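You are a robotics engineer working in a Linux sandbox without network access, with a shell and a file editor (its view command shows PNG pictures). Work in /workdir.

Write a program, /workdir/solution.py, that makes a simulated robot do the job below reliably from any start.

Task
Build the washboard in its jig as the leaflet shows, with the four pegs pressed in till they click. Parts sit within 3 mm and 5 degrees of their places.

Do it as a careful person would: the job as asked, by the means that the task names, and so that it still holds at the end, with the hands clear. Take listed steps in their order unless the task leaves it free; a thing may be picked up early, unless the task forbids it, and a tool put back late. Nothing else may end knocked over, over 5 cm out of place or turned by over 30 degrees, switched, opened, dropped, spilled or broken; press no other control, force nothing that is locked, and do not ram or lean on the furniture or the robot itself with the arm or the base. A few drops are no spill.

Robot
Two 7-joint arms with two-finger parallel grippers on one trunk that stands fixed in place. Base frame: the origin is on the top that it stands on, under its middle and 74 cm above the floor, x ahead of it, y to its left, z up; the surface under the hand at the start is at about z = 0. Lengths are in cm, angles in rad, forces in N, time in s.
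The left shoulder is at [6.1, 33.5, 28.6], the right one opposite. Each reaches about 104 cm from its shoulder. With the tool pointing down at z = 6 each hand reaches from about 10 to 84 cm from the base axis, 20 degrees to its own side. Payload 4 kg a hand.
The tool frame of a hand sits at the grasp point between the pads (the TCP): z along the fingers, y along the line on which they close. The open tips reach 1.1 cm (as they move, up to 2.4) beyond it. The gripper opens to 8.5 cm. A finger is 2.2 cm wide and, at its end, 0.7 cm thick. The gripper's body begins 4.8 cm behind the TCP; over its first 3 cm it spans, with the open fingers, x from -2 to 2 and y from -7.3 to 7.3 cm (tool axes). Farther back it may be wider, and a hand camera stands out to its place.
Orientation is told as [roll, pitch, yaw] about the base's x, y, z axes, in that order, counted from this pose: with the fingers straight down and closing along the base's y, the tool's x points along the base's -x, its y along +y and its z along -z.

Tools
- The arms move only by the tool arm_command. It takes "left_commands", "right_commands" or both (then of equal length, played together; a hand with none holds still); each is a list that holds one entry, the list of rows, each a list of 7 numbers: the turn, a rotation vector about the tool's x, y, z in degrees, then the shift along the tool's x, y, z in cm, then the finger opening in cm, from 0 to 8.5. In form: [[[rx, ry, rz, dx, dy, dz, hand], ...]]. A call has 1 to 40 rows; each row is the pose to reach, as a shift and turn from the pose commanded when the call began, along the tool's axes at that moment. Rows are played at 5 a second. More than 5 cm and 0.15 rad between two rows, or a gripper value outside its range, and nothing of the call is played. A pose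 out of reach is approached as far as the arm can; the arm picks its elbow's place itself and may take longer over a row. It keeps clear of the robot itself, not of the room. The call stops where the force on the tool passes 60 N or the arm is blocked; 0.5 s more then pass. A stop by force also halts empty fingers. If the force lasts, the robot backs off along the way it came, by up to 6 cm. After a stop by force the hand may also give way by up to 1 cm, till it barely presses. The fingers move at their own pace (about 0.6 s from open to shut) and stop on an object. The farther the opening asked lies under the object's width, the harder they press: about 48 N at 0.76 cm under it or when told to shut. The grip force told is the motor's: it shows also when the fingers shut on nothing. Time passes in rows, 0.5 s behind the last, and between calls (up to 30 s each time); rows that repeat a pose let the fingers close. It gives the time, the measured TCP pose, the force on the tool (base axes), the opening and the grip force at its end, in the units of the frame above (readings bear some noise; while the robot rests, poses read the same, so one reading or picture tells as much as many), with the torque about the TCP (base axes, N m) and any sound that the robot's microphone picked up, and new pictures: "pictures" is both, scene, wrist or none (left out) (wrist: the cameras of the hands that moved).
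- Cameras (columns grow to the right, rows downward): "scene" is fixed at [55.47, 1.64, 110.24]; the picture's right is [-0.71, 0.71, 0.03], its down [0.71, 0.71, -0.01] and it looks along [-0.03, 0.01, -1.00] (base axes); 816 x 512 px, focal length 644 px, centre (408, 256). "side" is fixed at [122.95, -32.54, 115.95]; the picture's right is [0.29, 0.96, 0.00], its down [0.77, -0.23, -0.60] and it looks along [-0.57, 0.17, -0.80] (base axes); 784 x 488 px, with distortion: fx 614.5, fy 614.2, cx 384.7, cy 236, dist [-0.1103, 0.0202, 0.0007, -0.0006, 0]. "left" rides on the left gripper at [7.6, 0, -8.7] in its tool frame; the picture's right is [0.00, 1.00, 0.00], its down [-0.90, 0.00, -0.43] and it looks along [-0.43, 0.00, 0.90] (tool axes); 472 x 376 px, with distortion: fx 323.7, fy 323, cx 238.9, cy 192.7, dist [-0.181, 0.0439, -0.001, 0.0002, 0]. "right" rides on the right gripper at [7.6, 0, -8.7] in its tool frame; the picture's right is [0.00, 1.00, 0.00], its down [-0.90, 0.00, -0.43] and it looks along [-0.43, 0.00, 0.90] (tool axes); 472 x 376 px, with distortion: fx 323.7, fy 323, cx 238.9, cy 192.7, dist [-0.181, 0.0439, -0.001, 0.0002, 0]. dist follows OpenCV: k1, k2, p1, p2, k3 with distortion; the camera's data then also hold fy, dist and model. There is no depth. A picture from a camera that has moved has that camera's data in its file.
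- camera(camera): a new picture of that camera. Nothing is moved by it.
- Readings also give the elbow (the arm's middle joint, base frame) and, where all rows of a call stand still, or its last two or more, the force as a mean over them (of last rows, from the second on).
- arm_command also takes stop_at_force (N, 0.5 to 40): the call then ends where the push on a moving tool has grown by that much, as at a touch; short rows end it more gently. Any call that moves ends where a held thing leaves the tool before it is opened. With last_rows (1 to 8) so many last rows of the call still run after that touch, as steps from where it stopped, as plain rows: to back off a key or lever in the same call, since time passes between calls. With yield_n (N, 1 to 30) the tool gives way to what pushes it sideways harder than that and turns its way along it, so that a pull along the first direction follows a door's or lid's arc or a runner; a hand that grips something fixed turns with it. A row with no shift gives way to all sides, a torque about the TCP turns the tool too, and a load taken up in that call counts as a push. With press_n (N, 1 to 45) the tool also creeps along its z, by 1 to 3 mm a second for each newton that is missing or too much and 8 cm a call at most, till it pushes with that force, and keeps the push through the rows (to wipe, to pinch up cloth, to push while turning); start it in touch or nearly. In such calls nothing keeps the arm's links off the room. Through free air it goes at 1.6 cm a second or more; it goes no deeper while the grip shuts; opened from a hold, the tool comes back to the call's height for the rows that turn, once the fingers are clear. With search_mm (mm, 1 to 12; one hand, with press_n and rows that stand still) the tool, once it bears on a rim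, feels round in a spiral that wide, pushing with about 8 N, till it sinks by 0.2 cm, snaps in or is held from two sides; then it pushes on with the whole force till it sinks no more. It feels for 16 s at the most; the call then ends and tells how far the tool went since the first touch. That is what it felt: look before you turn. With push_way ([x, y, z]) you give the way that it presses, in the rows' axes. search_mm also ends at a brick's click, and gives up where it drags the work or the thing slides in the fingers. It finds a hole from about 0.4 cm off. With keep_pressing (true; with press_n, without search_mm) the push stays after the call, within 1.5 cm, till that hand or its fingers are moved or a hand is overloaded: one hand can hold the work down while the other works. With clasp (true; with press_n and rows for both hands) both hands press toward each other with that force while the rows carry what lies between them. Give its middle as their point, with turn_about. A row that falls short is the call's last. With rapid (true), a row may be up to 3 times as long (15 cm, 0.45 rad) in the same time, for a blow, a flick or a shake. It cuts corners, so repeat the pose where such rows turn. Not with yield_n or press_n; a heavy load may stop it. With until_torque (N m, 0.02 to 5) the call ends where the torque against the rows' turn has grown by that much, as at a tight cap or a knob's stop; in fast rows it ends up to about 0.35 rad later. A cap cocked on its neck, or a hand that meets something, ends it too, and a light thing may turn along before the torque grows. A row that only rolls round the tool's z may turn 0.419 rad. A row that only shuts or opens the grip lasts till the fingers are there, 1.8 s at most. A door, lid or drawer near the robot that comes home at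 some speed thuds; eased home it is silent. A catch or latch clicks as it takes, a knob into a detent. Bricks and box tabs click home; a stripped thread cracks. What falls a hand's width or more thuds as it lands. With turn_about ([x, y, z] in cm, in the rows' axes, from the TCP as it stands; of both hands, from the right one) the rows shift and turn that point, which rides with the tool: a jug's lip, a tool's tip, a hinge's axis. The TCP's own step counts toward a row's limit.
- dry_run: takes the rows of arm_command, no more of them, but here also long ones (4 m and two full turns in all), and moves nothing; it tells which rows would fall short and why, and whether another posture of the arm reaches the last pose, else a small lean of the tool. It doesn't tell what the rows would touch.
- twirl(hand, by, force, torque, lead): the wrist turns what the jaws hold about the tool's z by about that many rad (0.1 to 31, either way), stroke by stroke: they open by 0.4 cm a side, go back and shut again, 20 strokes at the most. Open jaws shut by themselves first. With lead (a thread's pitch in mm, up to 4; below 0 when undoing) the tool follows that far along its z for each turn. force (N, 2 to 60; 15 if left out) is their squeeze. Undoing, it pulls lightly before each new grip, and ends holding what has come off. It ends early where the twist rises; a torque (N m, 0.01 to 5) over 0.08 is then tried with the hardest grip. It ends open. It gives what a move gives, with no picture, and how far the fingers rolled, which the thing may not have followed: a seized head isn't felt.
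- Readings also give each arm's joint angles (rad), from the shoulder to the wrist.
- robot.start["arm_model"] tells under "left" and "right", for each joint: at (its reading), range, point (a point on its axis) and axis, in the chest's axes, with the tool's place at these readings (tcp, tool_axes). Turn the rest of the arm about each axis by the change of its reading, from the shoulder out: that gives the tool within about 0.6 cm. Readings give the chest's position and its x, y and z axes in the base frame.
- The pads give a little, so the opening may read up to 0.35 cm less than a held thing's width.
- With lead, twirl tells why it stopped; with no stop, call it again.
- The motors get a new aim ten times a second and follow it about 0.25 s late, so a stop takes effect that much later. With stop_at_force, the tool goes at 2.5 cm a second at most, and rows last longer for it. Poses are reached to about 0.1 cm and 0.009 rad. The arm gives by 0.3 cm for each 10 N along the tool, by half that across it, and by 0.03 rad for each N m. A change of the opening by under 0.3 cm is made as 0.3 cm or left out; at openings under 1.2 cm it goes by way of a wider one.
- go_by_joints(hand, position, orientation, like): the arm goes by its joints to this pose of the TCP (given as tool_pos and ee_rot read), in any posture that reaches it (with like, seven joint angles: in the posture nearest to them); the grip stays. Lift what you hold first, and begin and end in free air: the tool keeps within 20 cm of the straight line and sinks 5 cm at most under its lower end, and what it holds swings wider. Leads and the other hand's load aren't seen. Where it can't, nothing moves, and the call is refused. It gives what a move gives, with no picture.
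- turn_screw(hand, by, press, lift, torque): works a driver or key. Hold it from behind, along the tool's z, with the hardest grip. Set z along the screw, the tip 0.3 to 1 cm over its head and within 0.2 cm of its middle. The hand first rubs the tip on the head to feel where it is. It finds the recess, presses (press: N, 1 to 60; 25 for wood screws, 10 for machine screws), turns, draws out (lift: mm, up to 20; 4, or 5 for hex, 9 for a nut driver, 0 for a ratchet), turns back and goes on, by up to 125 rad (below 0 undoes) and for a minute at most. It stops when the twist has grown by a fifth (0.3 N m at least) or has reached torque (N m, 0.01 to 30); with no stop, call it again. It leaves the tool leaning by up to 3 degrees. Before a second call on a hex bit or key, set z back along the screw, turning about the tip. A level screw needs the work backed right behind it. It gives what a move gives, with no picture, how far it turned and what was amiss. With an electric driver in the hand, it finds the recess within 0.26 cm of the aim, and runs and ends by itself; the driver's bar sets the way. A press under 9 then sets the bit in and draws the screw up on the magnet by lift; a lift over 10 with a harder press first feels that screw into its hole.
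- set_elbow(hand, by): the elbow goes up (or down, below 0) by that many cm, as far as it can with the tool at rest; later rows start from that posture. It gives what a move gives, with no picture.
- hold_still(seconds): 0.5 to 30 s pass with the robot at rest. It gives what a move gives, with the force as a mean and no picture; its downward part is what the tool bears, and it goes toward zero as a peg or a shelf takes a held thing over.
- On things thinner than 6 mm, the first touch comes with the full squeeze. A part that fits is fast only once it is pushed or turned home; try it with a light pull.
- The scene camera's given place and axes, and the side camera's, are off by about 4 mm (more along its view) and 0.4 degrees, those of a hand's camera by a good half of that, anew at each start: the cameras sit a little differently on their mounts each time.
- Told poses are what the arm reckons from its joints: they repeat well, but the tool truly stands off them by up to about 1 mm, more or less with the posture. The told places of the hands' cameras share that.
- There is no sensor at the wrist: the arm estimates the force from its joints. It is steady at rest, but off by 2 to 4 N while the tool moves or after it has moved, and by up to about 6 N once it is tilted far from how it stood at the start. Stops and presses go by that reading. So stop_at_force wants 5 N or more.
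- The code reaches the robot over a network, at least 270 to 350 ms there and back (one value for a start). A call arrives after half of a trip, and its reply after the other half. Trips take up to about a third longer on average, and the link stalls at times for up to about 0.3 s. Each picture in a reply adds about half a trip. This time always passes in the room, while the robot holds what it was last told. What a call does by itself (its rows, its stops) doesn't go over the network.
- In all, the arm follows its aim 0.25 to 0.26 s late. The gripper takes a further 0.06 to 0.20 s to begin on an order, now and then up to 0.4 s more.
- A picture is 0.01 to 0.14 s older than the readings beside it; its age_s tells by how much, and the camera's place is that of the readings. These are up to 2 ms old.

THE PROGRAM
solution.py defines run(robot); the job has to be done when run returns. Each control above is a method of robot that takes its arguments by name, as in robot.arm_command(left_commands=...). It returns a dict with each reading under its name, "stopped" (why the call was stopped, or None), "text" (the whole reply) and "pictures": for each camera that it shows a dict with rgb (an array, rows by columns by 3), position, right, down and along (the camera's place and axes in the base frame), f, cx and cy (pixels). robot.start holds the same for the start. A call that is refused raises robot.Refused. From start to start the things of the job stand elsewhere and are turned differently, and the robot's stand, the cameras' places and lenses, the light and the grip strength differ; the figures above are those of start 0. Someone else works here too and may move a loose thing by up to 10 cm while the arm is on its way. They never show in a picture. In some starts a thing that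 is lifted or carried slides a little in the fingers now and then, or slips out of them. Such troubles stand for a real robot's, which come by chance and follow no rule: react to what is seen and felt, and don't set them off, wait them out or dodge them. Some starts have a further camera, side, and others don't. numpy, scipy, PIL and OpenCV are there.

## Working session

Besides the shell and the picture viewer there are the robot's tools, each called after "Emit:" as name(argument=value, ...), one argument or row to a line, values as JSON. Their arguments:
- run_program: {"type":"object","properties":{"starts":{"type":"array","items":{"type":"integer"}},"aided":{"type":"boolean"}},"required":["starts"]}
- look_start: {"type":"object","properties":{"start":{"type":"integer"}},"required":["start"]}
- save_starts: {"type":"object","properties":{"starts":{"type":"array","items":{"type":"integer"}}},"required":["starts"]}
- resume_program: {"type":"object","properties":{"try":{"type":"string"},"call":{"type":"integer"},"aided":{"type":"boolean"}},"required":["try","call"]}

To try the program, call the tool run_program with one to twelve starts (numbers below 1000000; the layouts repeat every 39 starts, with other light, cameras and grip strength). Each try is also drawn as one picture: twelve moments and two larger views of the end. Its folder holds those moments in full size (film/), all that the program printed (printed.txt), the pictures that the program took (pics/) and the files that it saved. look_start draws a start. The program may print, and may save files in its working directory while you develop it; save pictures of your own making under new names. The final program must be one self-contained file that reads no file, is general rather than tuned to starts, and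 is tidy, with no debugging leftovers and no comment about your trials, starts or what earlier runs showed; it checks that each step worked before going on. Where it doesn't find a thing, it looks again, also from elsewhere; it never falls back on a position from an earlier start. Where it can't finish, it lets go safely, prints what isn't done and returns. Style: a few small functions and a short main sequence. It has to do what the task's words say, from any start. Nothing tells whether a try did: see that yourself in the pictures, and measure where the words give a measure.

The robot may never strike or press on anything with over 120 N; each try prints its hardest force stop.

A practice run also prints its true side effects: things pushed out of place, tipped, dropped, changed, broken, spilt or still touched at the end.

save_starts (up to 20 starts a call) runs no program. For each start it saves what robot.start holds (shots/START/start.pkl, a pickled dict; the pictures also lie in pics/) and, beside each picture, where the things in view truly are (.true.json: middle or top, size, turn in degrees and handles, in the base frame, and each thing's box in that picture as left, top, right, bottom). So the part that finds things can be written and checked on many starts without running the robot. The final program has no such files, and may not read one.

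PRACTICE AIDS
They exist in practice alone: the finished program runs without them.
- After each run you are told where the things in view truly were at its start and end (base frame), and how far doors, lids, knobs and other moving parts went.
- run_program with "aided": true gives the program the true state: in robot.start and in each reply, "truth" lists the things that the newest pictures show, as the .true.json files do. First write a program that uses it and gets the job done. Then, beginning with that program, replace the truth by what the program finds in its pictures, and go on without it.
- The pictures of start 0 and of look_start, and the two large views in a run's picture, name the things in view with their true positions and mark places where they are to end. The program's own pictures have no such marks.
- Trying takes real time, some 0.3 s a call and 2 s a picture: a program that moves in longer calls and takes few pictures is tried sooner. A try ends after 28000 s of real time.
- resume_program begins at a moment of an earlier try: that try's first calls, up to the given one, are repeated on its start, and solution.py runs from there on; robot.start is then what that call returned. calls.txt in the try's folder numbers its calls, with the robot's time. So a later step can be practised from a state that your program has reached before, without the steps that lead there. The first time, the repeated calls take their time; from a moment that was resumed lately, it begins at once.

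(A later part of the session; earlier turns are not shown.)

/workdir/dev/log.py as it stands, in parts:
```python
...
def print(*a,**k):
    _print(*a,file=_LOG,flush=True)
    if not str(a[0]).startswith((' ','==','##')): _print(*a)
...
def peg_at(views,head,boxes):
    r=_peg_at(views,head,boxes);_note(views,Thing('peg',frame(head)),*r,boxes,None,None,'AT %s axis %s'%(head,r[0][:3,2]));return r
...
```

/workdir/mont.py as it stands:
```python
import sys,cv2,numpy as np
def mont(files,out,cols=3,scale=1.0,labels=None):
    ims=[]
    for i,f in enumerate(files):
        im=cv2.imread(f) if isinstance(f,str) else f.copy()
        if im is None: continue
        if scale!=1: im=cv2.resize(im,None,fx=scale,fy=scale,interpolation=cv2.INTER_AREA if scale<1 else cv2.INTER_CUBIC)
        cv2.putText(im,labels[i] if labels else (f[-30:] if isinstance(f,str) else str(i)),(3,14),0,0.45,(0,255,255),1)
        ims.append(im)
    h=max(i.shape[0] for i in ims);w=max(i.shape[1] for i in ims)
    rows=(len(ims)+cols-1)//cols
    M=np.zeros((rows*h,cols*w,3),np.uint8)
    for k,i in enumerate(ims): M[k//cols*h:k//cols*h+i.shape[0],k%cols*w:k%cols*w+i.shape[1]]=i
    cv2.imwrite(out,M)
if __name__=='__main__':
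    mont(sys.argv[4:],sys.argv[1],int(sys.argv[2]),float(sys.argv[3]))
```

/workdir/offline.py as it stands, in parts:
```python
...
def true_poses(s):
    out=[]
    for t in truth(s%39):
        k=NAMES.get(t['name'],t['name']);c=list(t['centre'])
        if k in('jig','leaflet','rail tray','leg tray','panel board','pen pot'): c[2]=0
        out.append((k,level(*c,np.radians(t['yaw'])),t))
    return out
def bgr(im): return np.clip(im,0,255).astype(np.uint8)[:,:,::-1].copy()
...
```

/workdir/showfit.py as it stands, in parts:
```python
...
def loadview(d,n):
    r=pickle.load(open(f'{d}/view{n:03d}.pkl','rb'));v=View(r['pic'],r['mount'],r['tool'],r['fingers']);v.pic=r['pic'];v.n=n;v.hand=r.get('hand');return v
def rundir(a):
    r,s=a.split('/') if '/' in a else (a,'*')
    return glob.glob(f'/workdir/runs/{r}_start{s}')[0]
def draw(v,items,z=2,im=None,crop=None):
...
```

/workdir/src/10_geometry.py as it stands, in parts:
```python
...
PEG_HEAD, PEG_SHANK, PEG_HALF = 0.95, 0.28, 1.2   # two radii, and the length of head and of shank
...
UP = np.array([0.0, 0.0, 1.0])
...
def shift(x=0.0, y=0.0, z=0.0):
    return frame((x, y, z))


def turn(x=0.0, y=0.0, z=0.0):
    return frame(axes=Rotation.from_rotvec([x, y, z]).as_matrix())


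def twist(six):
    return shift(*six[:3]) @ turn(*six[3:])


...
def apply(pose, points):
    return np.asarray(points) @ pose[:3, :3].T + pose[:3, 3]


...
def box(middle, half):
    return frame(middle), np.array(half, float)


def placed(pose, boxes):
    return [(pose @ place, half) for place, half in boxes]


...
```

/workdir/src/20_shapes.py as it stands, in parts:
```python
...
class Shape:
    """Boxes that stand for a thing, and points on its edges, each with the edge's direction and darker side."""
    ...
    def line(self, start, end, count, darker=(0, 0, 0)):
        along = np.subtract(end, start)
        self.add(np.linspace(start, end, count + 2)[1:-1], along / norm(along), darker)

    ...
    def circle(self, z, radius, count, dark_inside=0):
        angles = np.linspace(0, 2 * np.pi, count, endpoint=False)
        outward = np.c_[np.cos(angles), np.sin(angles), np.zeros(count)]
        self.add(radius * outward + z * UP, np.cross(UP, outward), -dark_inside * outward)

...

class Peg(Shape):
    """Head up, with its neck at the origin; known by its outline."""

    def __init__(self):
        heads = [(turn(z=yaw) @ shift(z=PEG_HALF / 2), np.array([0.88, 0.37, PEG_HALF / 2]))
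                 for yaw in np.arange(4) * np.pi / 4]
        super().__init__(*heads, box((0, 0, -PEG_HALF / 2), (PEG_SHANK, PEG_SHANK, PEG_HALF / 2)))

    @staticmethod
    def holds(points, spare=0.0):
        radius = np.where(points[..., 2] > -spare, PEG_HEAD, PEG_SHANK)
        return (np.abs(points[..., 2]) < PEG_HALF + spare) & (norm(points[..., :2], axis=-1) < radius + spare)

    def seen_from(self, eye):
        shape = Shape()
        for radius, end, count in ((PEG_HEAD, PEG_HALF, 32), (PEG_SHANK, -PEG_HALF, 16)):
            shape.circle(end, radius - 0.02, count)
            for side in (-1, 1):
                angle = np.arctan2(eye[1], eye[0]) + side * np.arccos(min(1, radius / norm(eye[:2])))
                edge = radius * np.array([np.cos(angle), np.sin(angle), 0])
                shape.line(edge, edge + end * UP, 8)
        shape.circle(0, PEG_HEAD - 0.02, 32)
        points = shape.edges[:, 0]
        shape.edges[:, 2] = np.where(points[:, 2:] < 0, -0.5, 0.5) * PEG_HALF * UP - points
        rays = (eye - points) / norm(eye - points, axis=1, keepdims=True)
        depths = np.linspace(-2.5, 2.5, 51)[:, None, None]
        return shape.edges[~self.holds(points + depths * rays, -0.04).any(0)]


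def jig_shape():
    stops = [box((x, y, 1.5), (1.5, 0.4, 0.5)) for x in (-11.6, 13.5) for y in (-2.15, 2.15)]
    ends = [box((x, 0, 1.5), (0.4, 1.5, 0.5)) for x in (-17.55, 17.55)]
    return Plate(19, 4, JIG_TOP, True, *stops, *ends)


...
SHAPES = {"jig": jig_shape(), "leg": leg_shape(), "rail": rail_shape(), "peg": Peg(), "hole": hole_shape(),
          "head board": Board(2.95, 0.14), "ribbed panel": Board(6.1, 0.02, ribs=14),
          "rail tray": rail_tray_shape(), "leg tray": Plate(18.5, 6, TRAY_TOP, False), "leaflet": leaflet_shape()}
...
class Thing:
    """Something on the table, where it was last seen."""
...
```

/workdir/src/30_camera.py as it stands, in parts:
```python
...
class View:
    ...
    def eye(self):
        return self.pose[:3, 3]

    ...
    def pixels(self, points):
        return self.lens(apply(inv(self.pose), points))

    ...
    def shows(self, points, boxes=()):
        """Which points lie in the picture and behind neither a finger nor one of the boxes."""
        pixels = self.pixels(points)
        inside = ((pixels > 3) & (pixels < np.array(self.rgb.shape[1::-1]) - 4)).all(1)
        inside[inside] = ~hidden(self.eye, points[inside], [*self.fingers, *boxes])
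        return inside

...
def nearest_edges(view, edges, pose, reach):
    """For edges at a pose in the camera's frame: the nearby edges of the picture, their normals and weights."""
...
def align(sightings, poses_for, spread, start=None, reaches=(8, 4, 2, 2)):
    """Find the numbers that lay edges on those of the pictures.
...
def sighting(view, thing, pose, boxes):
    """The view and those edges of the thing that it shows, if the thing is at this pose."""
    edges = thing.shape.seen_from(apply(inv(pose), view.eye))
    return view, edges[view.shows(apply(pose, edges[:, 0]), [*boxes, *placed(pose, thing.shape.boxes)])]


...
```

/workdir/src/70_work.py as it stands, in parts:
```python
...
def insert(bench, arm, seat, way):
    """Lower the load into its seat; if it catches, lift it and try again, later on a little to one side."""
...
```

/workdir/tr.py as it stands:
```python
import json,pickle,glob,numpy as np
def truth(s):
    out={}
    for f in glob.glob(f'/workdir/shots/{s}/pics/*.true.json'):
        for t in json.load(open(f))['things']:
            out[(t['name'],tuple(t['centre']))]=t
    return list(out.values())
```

View /workdir/v/a.png

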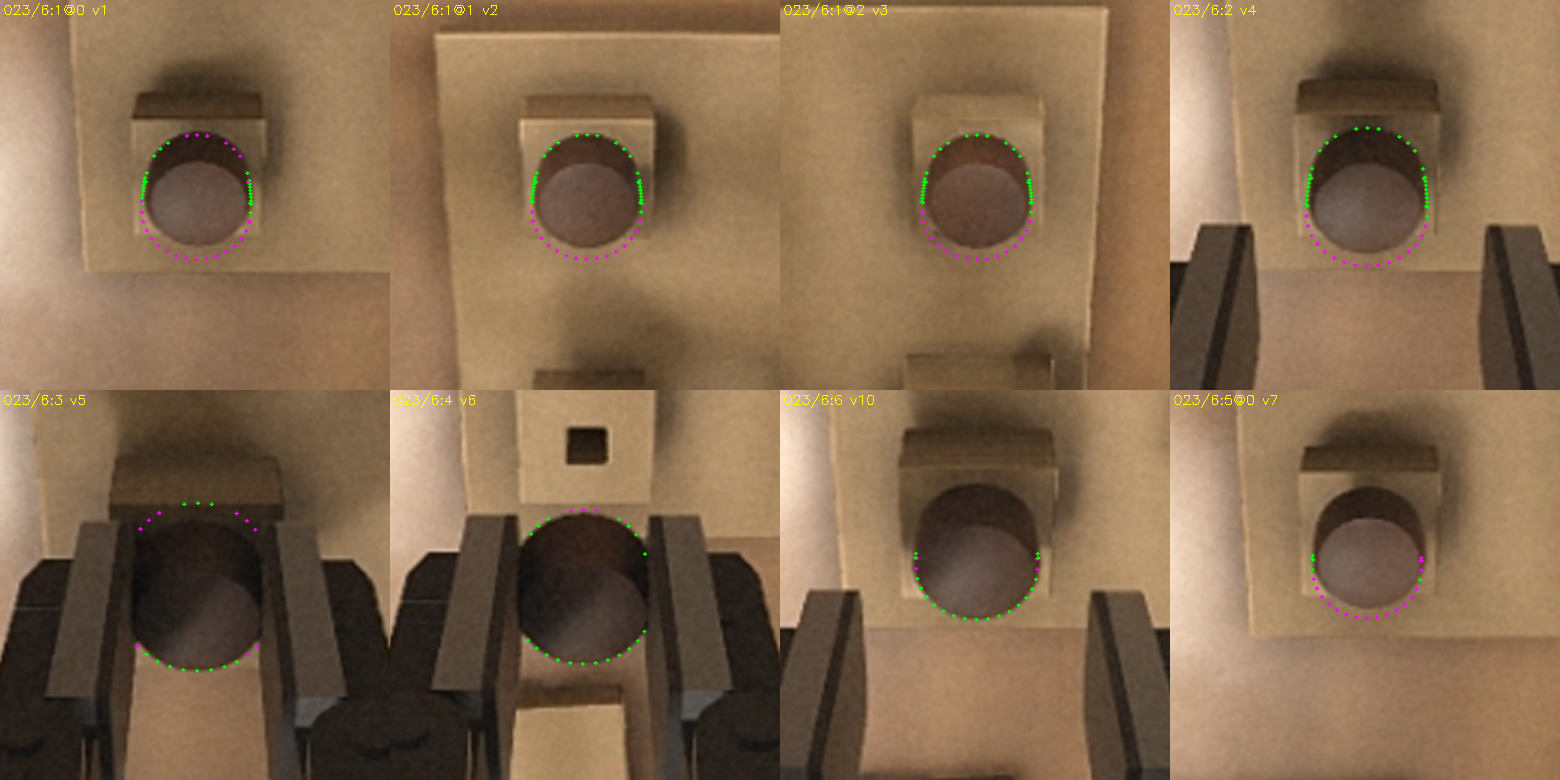

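```bash
cd /workdir && cat > t_pegshape.py <<'E'
from showfit import *
d=rundir('023/6');V=[loadview(d,n) for n in (1,2,3,4)]
c=np.array([59.16,-29.39,0])
# near (camera side) half of the lower rim, far half of the upper rim, near half of the upper rim (inner edge)
def arcs(v,z,r,side):
    s=Shape();s.circle(z,r,48,dark_inside=1);e=s.edges
    to=(v.eye-c)[:2];to/=norm(to)
    return e[side*(e[:,0,:2]@to)>0.15*r]
for name,z0,side,pol in (('lower near',2.2,1,1),('upper far',3.05,-1,1),('upper near',3.05,1,-1)):
    S=[]
    for v in V:
        e=arcs(v,0,1,side);e[:,2]*=pol;S.append((v,e))
    def pf(x): return [inv(v.pose)@shift(*(c+[x[0],x[1],z0+x[2]]))@np.diag([.95+x[3],.95+x[3],1,1]) for v in V]
    x,sup=align(S,pf,[.3,.3,.4,.1],None,(6,4,2,2));print(name,x+[*c[:2],z0,.95],sup)
S=[];K=[]
for v in V:
    for k,(z0,side,pol) in enumerate(((2.2,1,1),(3.05,-1,1),(3.05,1,-1))):
        e=arcs(v,0,1,side);e[:,2]*=pol;S.append((v,e));K.append((v,min(k,1)))
def pf(x): return [inv(v.pose)@shift(*(c+[x[0],x[1],(2.2+x[2],3.05+x[3])[k]]))@np.diag([.95+x[4+k],.95+x[4+k],1,1]) for v,k in K]
x,sup=align(S,pf,[.3,.3,.4,.4,.1,.1],None,(6,4,2,2));print(x+[*c[:2],2.2,3.05,.95,.95],sup)
E
python3 t_pegshape.py; python3 - <<'E'
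import sys;sys.path.insert(0,'/workdir')
from showfit import *
d=rundir('023/6');ims=[];L=[]
for n in (14,15,16,17,18):
    v=loadview(d,n);ims.append(bgr(v.pic['rgb']));L.append(str(n))
ims.append(cv2.resize(cv2.imread(sorted(glob.glob(d+'/film/*'))[-1]),(472,376)));L.append('end')
mont(ims,'/workdir/v/a.png',3,1,L)
E
```

```text
lower near [ 59.14 -29.4    2.13   0.93] [0.98 1.   1.   0.99]
upper far [ 59.14 -29.4    2.96   0.93] [0.82 0.92 0.91 0.87]
upper near [ 59.13 -29.41   3.18   0.83] [0.89 0.95 0.95 0.92]
[ 59.14 -29.41   2.12   3.17   0.93   0.83] [0.87 0.93 1.   0.94 0.99 0.86]
```

View /workdir/v/a.png

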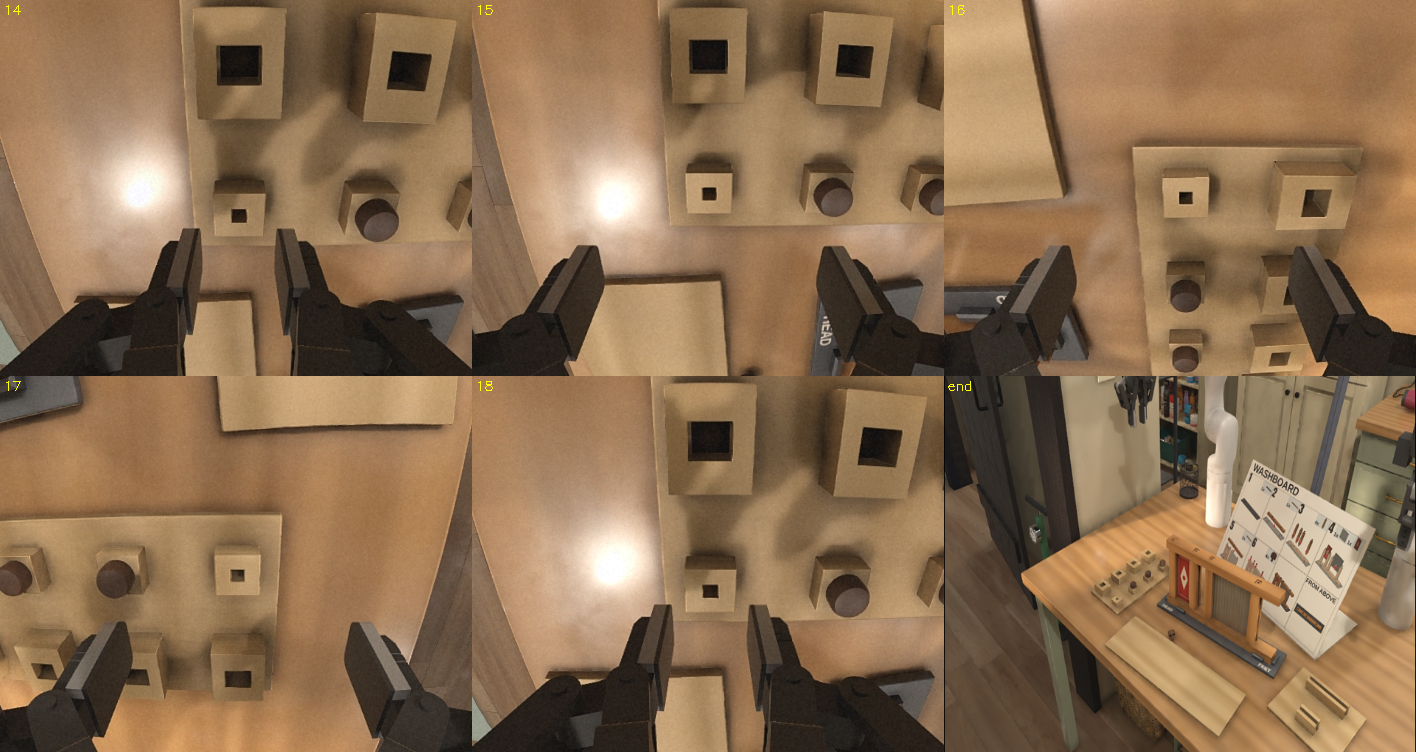

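```bash
cd /workdir && for s in 0 5 17 11; do echo "--- $s"; grep "peg AT" runs/022_start$s/log.txt | cut -c1-150; python3 -c "
from tr import truth
print([(t['centre'],t['tilt'],t['yaw'],t['foot_top_z']) for t in truth($s) if t['name']=='peg'])"; done
```

```text
--- 0
    fit#130 peg AT [ 61.  -33.    2.8] axis [ 0.69 -0.71  0.16] views [189, 190, 191] sup 0.44 -> [60.38 -32.43 2.50 | 32.1 76.3 -37.6] delta [-0.62 0
    fit#131 peg AT [ 65.33 -28.33   2.8 ] axis [ 0.63  0.78 -0.01] views [192, 193, 194] sup 0.33 -> [65.04 -28.61 2.66 | -40.3 84.0 39.9] delta [-0.3
    fit#132 peg AT [ 70.   -23.67   2.8 ] axis [0.47 0.88 0.06] views [195, 196, 197] sup 0.23 -> [69.69 -24.37 2.69 | -46.3 77.3 49.2] delta [-0.31 -
    fit#133 peg AT [ 74.67 -19.     2.8 ] axis [ 0.71 -0.67  0.21] views [198, 199, 200] sup 0.30 -> [74.10 -18.51 2.70 | 29.3 74.1 -36.1] delta [-0.5
    fit#138 peg AT [ 60.67 -32.67   2.8 ] axis [-0.76  0.62  0.17] views [221, 222, 223] sup 0.35 -> [61.18 -33.37 2.41 | -94.4 33.6 112.0] delta [0.5
    fit#139 peg AT [ 65.33 -28.     2.8 ] axis [ 0.49 -0.87  0.07] views [224, 225, 226] sup 0.29 -> [65.07 -27.54 2.45 | 45.1 77.3 -48.3] delta [-0.2
    fit#140 peg AT [ 70.   -23.67   2.8 ] axis [ 0.44  0.88 -0.15] views [227, 228, 229] sup 0.30 -> [69.67 -24.26 2.41 | -53.9 87.5 46.2] delta [-0.3
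    fit#141 peg AT [ 74.67 -19.     2.8 ] axis [ 0.71 -0.67  0.23] views [230, 231, 232] sup 0.31 -> [74.10 -18.53 2.72 | 29.0 72.7 -36.7] delta [-0.5
    fit#142 peg AT [22.33 13.    1.8 ] axis [ 0.15  0.24 -0.96] views [233, 234, 235] sup 0.25 -> [21.99 13.35 1.61 | -80.5 144.4 11.6] delta [-0.34 0
    fit#147 peg AT [ 61.  -33.    2.8] axis [-0.7   0.66  0.27] views [256, 257, 258] sup 0.40 -> [61.27 -33.17 2.31 | -85.8 34.0 113.0] delta [0.27 -
    fit#148 peg AT [ 65.33 -28.     2.8 ] axis [-0.71 -0.69 -0.1 ] views [259, 260, 261] sup 0.34 -> [66.00 -27.92 2.70 | 107.0 43.5 -96.8] delta [0.6
    fit#149 peg AT [ 70.   -23.67   2.8 ] axis [0.67 0.72 0.17] views [262, 263, 264] sup 0.44 -> [69.75 -24.29 2.65 | -32.8 75.4 39.0] delta [-0.25 -
    fit#150 peg AT [ 74.67 -19.     2.8 ] axis [-0.68 -0.67 -0.31] views [265, 266, 267] sup 0.88 -> [75.01 -19.02 2.64 | 118.3 48.6 -86.1] delta [0.3
[([69.9, -18.6, 1.8], 90, -152.0, [0.8, 2.7]), ([65.1, -18.9, 2.2], 0, 135.0, [1.0, 3.4]), ([69.3, -31.4, 1.0], 90, 0.0, [0.0, 1.9]), ([56.1, -27.9, 2.2], 0, 135.0, [1.0, 3.4])]
--- 5
    fit#111 peg AT [ 60.67 -32.67   2.8 ] axis [-0.72 -0.69  0.11] views [164, 165, 166] sup 0.44 -> [61.27 -32.28 2.62 | 95.4 38.2 -106.3] delta [0.6
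    fit#112 peg AT [ 65.33 -28.33   2.8 ] axis [-0.73  0.67  0.11] views [167, 168, 169] sup 0.37 -> [65.86 -28.65 2.44 | -96.0 37.3 107.2] delta [0.5
    fit#113 peg AT [ 70.   -23.67   2.8 ] axis [ 0.72 -0.69 -0.08] views [170, 171, 172] sup 0.34 -> [69.44 -23.30 2.39 | 35.9 89.8 -33.0] delta [-0.5
    fit#114 peg AT [ 74.33 -19.33   2.8 ] axis [-0.67  0.68  0.29] views [173, 174, 175] sup 0.57 -> [74.64 -19.55 2.22 | -83.1 34.5 112.5] delta [0.3
    fit#115 peg AT [ 53.33 -30.     1.8 ] axis [0.58 0.81 0.09] views [176, 177, 178] sup 0.27 -> [53.20 -30.51 0.56 | -39.9 77.9 43.7] delta [-0.13 -
    fit#116 peg AT [ 62.67 -15.33   0.9 ] axis [ 0. -0. -1.] views [179, 180, 181] sup 0.54 -> [62.62 -14.84 1.23 | 71.6 165.2 -0.0] delta [-0.04 0.50
    fit#117 peg AT [ 69.33 -15.     2.8 ] axis [ 0.09 -0.15  0.99] views [182, 183, 184] sup 0.51 -> [69.64 -14.31 1.89 | 5.1 8.9 -59.3] delta [0.31 0
    fit#118 peg AT [ 84.67 -45.     2.8 ] axis [0. 0. 1.] views [] sup 0.00 -> [84.67 -45.00 2.20 | 0.0 0.0 0.0] delta [0.00 0.00 -0.60 | 0.0 0.0 0.0]
[([69.6, -14.4, 2.2], 0, 135.0, [1.0, 3.4]), ([62.6, -14.7, 1.2], 180, 165.0, [0.0, 2.4]), ([53.1, -30.7, 1.0], 90, -67.0, [0.0, 1.9]), ([56.1, -27.9, 2.2], 0, 135.0, [1.0, 3.4])]
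--- 17
    fit#86 peg AT [ 59.   -36.33   2.8 ] axis [ 0.91  0.33 -0.26] views [135, 136, 137] sup 0.38 -> [58.39 -36.45 2.73 | -18.5 103.7 14.2] delta [-0.6
    fit#87 peg AT [ 46.33 -36.33   2.8 ] axis [ 0.9  -0.24 -0.36] views [138, 139, 140] sup 0.39 -> [45.61 -35.96 2.75 | 14.4 110.1 -9.9] delta [-0.73
    fit#88 peg AT [ 53.67 -25.     0.9 ] axis [0. 0. 1.] views [141, 142, 143] sup 0.44 -> [54.10 -24.95 0.27 | 0.0 0.0 -13.5] delta [0.44 0.05 -0.63 
    fit#89 peg AT [ 40.  -36.    2.8] axis [ 0.02 -0.93  0.38] views [144, 145, 146] sup 0.93 -> [39.91 -35.57 2.77 | 52.1 53.1 -77.4] delta [-0.09 0.
    fit#90 peg AT [ 45.   -39.67   1.8 ] axis [0. 0. 1.] views [147, 148, 149] sup 0.30 -> [44.80 -40.45 0.51 | -0.0 -0.0 -118.6] delta [-0.20 -0.78 -
    fit#91 peg AT [ 52.67 -36.67   1.8 ] axis [-0.52  0.85 -0.  ] views [150, 151, 152] sup 0.15 -> [53.36 -37.42 1.72 | -92.0 51.5 91.7] delta [0.70 
    fit#92 peg AT [ 59.67 -31.     2.8 ] axis [-0.24  0.97 -0.05] views [153, 154, 155] sup 0.57 -> [60.47 -31.92 1.89 | -81.5 64.0 77.8] delta [0.81 
    fit#93 peg AT [  5.   -49.33   2.8 ] axis [-0.09 -0.93 -0.35] views [156, 157, 158] sup 0.24 -> [4.64 -49.08 3.15 | 88.9 80.8 -61.5] delta [-0.36 
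    fit#94 peg AT [51.67 26.33  1.8 ] axis [0. 0. 1.] views [159, 160, 161] sup 0.23 -> [51.46 27.02 0.19 | -0.0 -0.0 -97.7] delta [-0.21 0.69 -1.61 |
    fit#99 peg AT [ 40.  -36.    2.8] axis [ 0.04 -0.93  0.36] views [184, 185, 186] sup 0.52 -> [39.96 -35.78 2.37 | 52.2 54.5 -75.9] delta [-0.04 0.
    fit#100 peg AT [ 46.33 -36.33   2.8 ] axis [ 0.96  0.22 -0.14] views [187, 188, 189] sup 0.38 -> [45.70 -36.42 2.66 | -11.0 97.9 9.5] delta [-0.63
    fit#101 peg AT [ 59.33 -36.33   2.8 ] axis [ 0.87 -0.25 -0.41] views [190, 191, 192] sup 0.44 -> [58.35 -36.08 2.47 | 16.1 113.6 -10.4] delta [-0.
    fit#102 peg AT [ 53.67 -25.     0.9 ] axis [0. 0. 1.] views [193, 194, 195] sup 0.46 -> [54.12 -24.96 0.27 | 0.0 0.0 -8.2] delta [0.46 0.04 -0.63 
    fit#103 peg AT [ 45.   -40.33   0.9 ] axis [0.24 0.97 0.03] views [196, 197, 198] sup 0.44 -> [44.66 -41.12 0.98 | -57.8 73.8 59.6] delta [-0.34 -
    fit#104 peg AT [ 52.33 -36.33   2.8 ] axis [ 1.    0.02 -0.08] views [199, 200, 201] sup 0.35 -> [51.81 -36.36 2.77 | -1.0 94.8 0.9] delta [-0.53 
    fit#105 peg AT [ 59.67 -31.     2.8 ] axis [-0.24  0.97 -0.03] views [202, 203, 204] sup 0.52 -> [60.48 -31.92 1.88 | -81.0 63.3 78.4] delta [0.82
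[([61.0, -31.8, 1.8], 90, 105.0, [0.8, 2.7]), ([54.1, -25.4, 1.2], 117, 101.0, [-0.3, 2.7]), ([44.7, -41.1, 1.0], 90, 76.0, [0.0, 1.9]), ([39.9, -29.4, 2.2], 0, 90.0, [1.0, 3.4])]
--- 11
    fit#213 peg AT [ 46.33 -36.33   2.8 ] axis [ 0.9  -0.35 -0.25] views [302, 303, 304] sup 0.31 -> [45.70 -35.98 2.73 | 19.1 103.2 -14.8] delta [-0.
[([56.7, -29.6, 1.8], 90, -178.0, [0.8, 2.7]), ([56.9, -44.0, 1.0], 90, 40.0, [-0.3, 2.2]), ([35.4, -29.3, 1.0], 90, 35.0, [0.0, 1.9]), ([39.9, -29.4, 2.2], 0, 90.0, [1.0, 3.4])]
```

```bash
cd /workdir && python3 - <<'E'
from showfit import *
ims=[];L=[]
for r,ns,c in (('022/5',(176,177,178),(53.1,-30.7,1)),('022/5',(179,180,181),(62.6,-14.7,1.2)),('022/17',(141,142,143),(54.1,-25.4,1.2)),('022/17',(147,148,149),(44.7,-41.1,1)),('022/17',(153,154,155),(60.5,-31.8,1.8)),('022/5',(182,183,184),(69.6,-14.4,2.5))):
    for n in ns:
        v=loadview(rundir(r),n);p=v.pixels(np.array([c],float))[0].astype(int);p=np.clip(p,43,[472-43,376-43])
        im=bgr(v.pic['rgb'])[p[1]-43:p[1]+43,p[0]-43:p[0]+43];im=(255*(im/255.)**.7).astype(np.uint8)
        ims.append(cv2.resize(im,None,fx=3,fy=3,interpolation=cv2.INTER_CUBIC));L.append(r+' %d'%n)
mont(ims,'v/a.png',6,1,L)
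E
```

```text
(no output)
```

View /workdir/v/a.png

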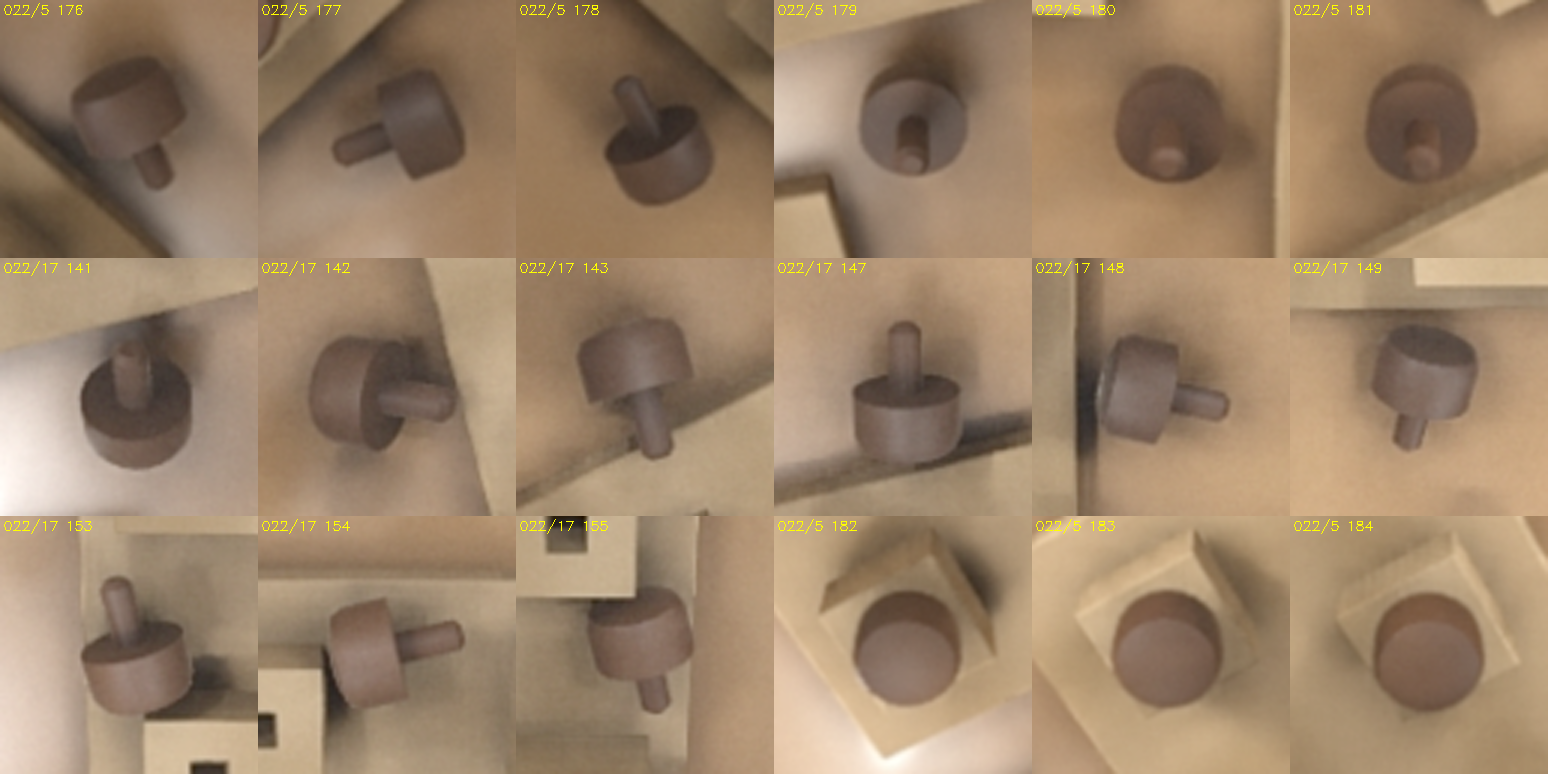

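```bash
cd /workdir && cat > t_pegshape.py <<'E'
from showfit import *
PRO=np.array([(0.16,-1.2),(0.28,-1.02),(0.28,0),(0.95,0),(0.95,0.65),(0.86,1.02),(0.45,1.16)])
def holds(P,pts,spare):
    z=pts[...,2];r=np.interp(z,P[:,1]+np.array([0,0,0,1e-3,0,0,0])-np.array([1,0,-1,1,0,0,-1])*spare*np.array([1,0,1,1,0,0,1]),P[:,0],left=-1,right=-1)
    return norm(pts[...,:2],axis=-1)<r+spare
def outline(P,eye):
    out=[]
    for k,(r,z) in enumerate(P):
        if k==2: continue
        for a in np.linspace(0,2*np.pi,40 if r>.5 else 14,endpoint=False): out.append((k,k,0,a,-np.sin(a),np.cos(a),0))
    for k in (1,3,4):
        (r0,z0),(r1,z1)=P[k],P[k+1];s=(r1-r0)/(z1-z0)
        for side in (-1,1):
            a=np.arctan2(eye[1],eye[0])+side*np.arccos(np.clip((r0+s*(eye[2]-z0))/norm(eye[:2]),-1,1))
            for t in np.linspace(0,1,7)[1:-1]: out.append((k,k+1,t,a,s*np.cos(a),s*np.sin(a),1))
    return np.array(out)
def pts(P,O):
    rz=P[O[:,0].astype(int)]*(1-O[:,2:3])+P[O[:,1].astype(int)]*O[:,2:3]
    return np.c_[rz[:,0]*np.cos(O[:,3]),rz[:,0]*np.sin(O[:,3]),rz[:,1]]
def sil(P,eye):
    O=outline(P,eye);p=pts(P,O);rays=(eye-p)/norm(eye-p,axis=1,keepdims=True)
    ok=~holds(P,p+np.linspace(-2.5,2.5,101)[:,None,None]*rays,-0.012).any(0)
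    O,p=O[ok],p[ok];dark=np.where(p[:,2:]<-.01,-.6,.5)*UP-p
    return O,np.stack([p,O[:,4:7],dark],1)
data=[]
for r,ns,c,ax in (('022/5',(176,177,178),(53.1,-30.7,.95),(.39,.92,0)),('022/5',(179,180,181),(62.6,-14.7,1.2),(0,0.01,-1)),('022/17',(141,142,143),(54.1,-25.4,1.2),(.87,.17,-.45)),('022/17',(147,148,149),(44.7,-41.1,.95),(.24,.97,0)),('023/6',(1,2,3),(59.14,-29.4,2.2),(0,0.001,1))):
    V=[loadview(rundir(r),n) for n in ns]
    class S(Shape):
        def seen_from(self,eye): return sil(PRO,eye)[1]
    SHAPES['peg']=S()
    pose,sup=peg_at(V,np.array(c)+.5*np.array(ax),[]) if r!='023/6' else (shift(*c),1)
    print(r,sup,pose[:3,3],pose[:3,2]);data.append((V,pose,r=='023/6'))
from scipy.optimize import least_squares
def prof(x):
    P=PRO.copy();P[0]+=x[0:2];P[1]+=x[2:4];P[2,0]+=x[2];P[3,0]+=x[4];P[4]+=x[5:7];P[5]+=x[7:9];P[6]+=x[9:11];return P
x=np.zeros(11+5*len(data))
def poses(x): return [p@twist(np.r_[x[11+5*i:16+5*i]*([1,1,1,0,0] if st else 1),0]) for i,(V,p,st) in enumerate(data)]
for it in range(5):
    obs=[]
    for i,(V,_,st) in enumerate(data):
        for v in V:
            T=inv(v.pose)@poses(x)[i];O,e=sil(prof(x),inv(T)[:3,3])
            if st: k=e[:,0,2]>-.01;O,e=O[k],e[k]
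            obs.append((i,v,O,*nearest_edges(v,e,T,3 if it<2 else 2)))
    def res(x):
        P=prof(x);T=poses(x)
        return np.concatenate([np.sum((v.pixels(apply(T[i],pts(P,O)))-uv)*n,1)*w for i,v,O,uv,n,w in obs]+[x[:11]/.15])
    x=least_squares(res,x,loss='soft_l1',f_scale=.3).x;r=res(x);print(prof(x).ravel(),np.median(abs(r)),(abs(r)<.8).mean())
print([np.r_[p[:3,3],p[:3,2]] for p in poses(x)])
E
python3 t_pegshape.py; python3 - <<'E'
from offline import *
R=[]
for s in range(39):
    T=true_poses(s);tr=[p for k,p,t in T if k=='rail tray'][0];rails=np.mean([p[:3,3] for k,p,t in T if k=='rail'],0)
    if apply(inv(tr),rails)[0]>0: tr=tr@turn(z=np.pi)
    P=[(apply(inv(tr),p[:3,3]),t['tilt']) for k,p,t in T if k=='peg']
    print(s,len(P),' '.join('(%.1f %.1f %.1f|%d)'%(*p,t) for p,t in P if t>0))
E
```

```text
022/5 0.2842523772600726 [ 53.52 -30.39   0.23] [-0.19  0.61  0.77]
022/5 0.539221523522058 [ 62.62 -14.82   0.35] [0. 0. 1.]
022/17 0.5573782916487859 [ 54.08 -25.36   1.21] [ 0.16  0.92 -0.34]
022/17 0.7000154309718588 [ 44.66 -41.12   1.07] [ 0.24  0.97 -0.02]
023/6 1 [ 59.14 -29.4    2.2 ] [0. 0. 1.]
[ 0.1  -1.23  0.29 -1.05  0.29  0.    0.93  0.    0.94  0.73  0.85  1.02  0.4   1.11] 0.281799785771109 0.8407699037620298
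[ 0.1  -1.22  0.29 -1.07  0.29  0.    0.93  0.    0.93  0.78  0.84  1.02  0.45  1.09] 0.2585710989692793 0.8496110630942092
[ 0.1  -1.22  0.28 -1.09  0.28  0.    0.93  0.    0.93  0.79  0.83  1.03  0.55  1.08] 0.2275520846425754 0.8721030042918455
[ 0.1  -1.22  0.28 -1.1   0.28  0.    0.93  0.    0.92  0.79  0.83  1.03  0.62  1.07] 0.21029284607043153 0.8818565400843882
[ 0.09 -1.22  0.28 -1.1   0.28  0.    0.94  0.    0.92  0.8   0.82  1.02  0.66  1.06] 0.19802546142106592 0.893581081081081
[array([ 53.51, -30.37,   0.26,  -0.26,   0.65,   0.71]), array([ 62.58, -14.8 ,   0.37,  -0.  ,   0.01,   1.  ]), array([ 54.06, -25.33,   1.29,   0.2 ,   0.86,  -0.46]), array([ 44.67, -41.13,   1.08,   0.23,   0.97,  -0.01]), array([ 59.15, -29.4 ,   2.15,   0.  ,   0.  ,   1.  ])]
0 4 (0.4 -6.8 1.8|90) (-8.2 2.7 1.0|90)
1 4 (8.7 13.1 1.0|90)
2 4 (1.4 -10.5 1.7|90) (9.5 12.2 1.0|90)
3 4 (0.7 -7.9 1.8|90) (-8.0 -4.0 1.0|90) (8.1 12.7 1.0|90)
4 4 (-7.1 -3.9 1.0|96) (-0.8 13.8 1.0|90)
5 4 (8.3 -4.4 1.2|180) (3.7 13.6 1.0|90)
6 4 
7 4 (4.0 -7.4 1.8|90) (-4.4 -13.5 1.0|90) (10.1 13.5 1.0|90)
8 4 (4.5 -6.5 1.8|90) (8.9 -12.4 0.9|90) (5.6 1.5 1.8|90)
9 4 (7.8 -11.6 1.0|90) (-8.6 9.6 1.0|90)
10 4 (-12.8 -13.5 1.0|90) (-8.1 -0.9 1.0|90)
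11 4 (3.4 -7.2 1.8|90) (-11.0 -7.4 1.0|90) (3.7 14.1 1.0|90)
12 4 
13 4 (5.8 -9.3 1.8|90) (8.9 -4.0 1.2|180) (8.0 3.6 1.0|90)
14 4 (7.6 -6.2 1.0|90) (-8.6 7.2 1.0|90)
15 4 (1.4 -11.3 1.7|90) (-6.9 -3.0 1.0|97) (-2.1 14.1 1.0|90)
16 4 (7.9 -2.4 0.9|90) (9.6 12.0 1.0|90)
17 4 (1.2 -11.5 1.8|90) (7.6 -4.6 1.2|117) (-8.1 4.8 1.0|90)
18 4 (0.4 -4.2 1.8|90) (-7.2 -10.7 1.0|96) (-9.2 3.2 1.2|180)
19 4 (1.3 -2.8 1.8|90) (-3.7 13.2 1.0|90)
20 4 (1.7 -8.0 1.8|90) (2.5 -13.3 1.0|90) (-8.9 5.5 1.0|90)
21 4 (1.1 -9.2 1.8|90) (5.5 -7.5 1.8|90) (-7.9 8.8 1.0|90)
22 4 (6.1 -6.1 1.8|90) (8.3 -1.2 0.9|90)
23 4 (3.6 -6.0 1.8|90) (3.7 -13.3 1.0|90) (-6.9 -0.6 1.7|90)
24 4 (2.0 -5.7 1.8|90) (5.1 -13.3 1.0|90) (-8.7 2.8 1.0|90)Traceback (most recent call last):
  File "<stdin>", line 4, in <module>
IndexError: list index out of range
```

```bash
cd /workdir && python3 - <<'E'
import re
p='src/20_shapes.py';s=open(p).read()
a=s.index('class Peg(Shape):');b=s.index('def jig_shape')
s=s[:a]+'''class Peg(Shape):
    """Head up, with its neck at the origin; known by its outline."""

    radii, heights = (0.1, PEG_SHANK, PEG_SHANK, 0.94, 0.92, 0.82, 0.5), (-1.22, -1.1, -0.01, 0, 0.8, 1.02, 1.1)

    def __init__(self):
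        heads = [(turn(z=yaw) @ shift(z=PEG_HALF / 2), np.array([0.88, 0.37, PEG_HALF / 2]))
                 for yaw in np.arange(4) * np.pi / 4]
        super().__init__(*heads, box((0, 0, -PEG_HALF / 2), (PEG_SHANK, PEG_SHANK, PEG_HALF / 2)))
        for k in (0, 1, 3, 4, 5, 6):
            self.circle(self.heights[k], self.radii[k], int(8 + 32 * self.radii[k]))

    def seen_from(self, eye):
        sides = Shape()
        for k, side in product((1, 3), (-1, 1)):
            angle = np.arctan2(eye[1], eye[0]) + side * np.arccos(min(1, self.radii[k] / norm(eye[:2])))
            sides.line(*(apply(turn(z=angle), (self.radii[j], 0, self.heights[j])) for j in (k, k + 1)), 7)
        edges = np.r_[self.edges, sides.edges]
        points = edges[:, 0]
        edges[:, 2] = np.where(points[:, 2:] < 0, -0.5, 0.4) * PEG_HALF * UP - points
        rays = points + np.linspace(-2, 2, 61)[:, None, None] * (eye - points) / norm(eye - points, axis=1, keepdims=True)
        radius = np.min([np.interp(rays[..., 2] + dz, self.heights, self.radii, 0, 0) for dz in (-0.015, 0.015)], axis=0)
        return edges[~(norm(rays[..., :2], axis=-1) < radius - 0.015).any(0)]


'''+s[b:]
open(p,'w').write(s)
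p='src/30_camera.py';s=open(p).read()
s=s.replace('''    return view, edges[view.shows(apply(pose, edges[:, 0]), [*boxes, *placed(pose, thing.shape.boxes)])]''','''    own = [] if thing.kind == "peg" else placed(pose, thing.shape.boxes)
    return view, edges[view.shows(apply(pose, edges[:, 0]), [*boxes, *own])]''')
open(p,'w').write(s)
E
cat > t_peg.py <<'E'
from showfit import *
ims=[];L=[]
for r,ns,c in (('022/5',(176,177,178),(53.33,-30,1.8)),('022/5',(179,180,181),(62.67,-15.33,.9)),('022/17',(141,142,143),(53.67,-25,.9)),('022/17',(147,148,149),(45,-39.67,1.8)),('022/17',(153,154,155),(59.67,-31,2.8)),('022/5',(182,183,184),(69.33,-15,2.8))):
    V=[loadview(rundir(r),n) for n in ns];t0=time.time()
    pose,sup=peg_at(V,np.array(c),[]);print(r,'%.2f'%sup,pose[:3,3],pose[:3,2],'%.1fs'%(time.time()-t0))
    for v in V: ims.append(draw(v,[(Thing('peg',pose),pose,[])],3,crop=256));L.append(r+' %d'%v.n)
mont(ims,'v/a.png',6,1,L)
E
python3 t_peg.py
```

```text
022/5 0.24 [ 53.44 -30.74   1.29] [-0.17  0.12  0.98] 0.6s
022/5 0.58 [ 62.6 -14.8   0.4] [0. 0. 1.] 0.6s
022/17 0.56 [ 54.07 -25.33   1.27] [ 0.19  0.88 -0.43] 0.6s
022/17 0.33 [ 44.87 -40.52   0.62] [-0.14 -0.2   0.97] 0.6s
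022/17 0.63 [ 60.48 -31.92   1.85] [-0.24  0.97 -0.01] 0.6s
022/5 0.51 [ 69.63 -14.46   2.91] [ 0.  0. -1.] 0.6s
```

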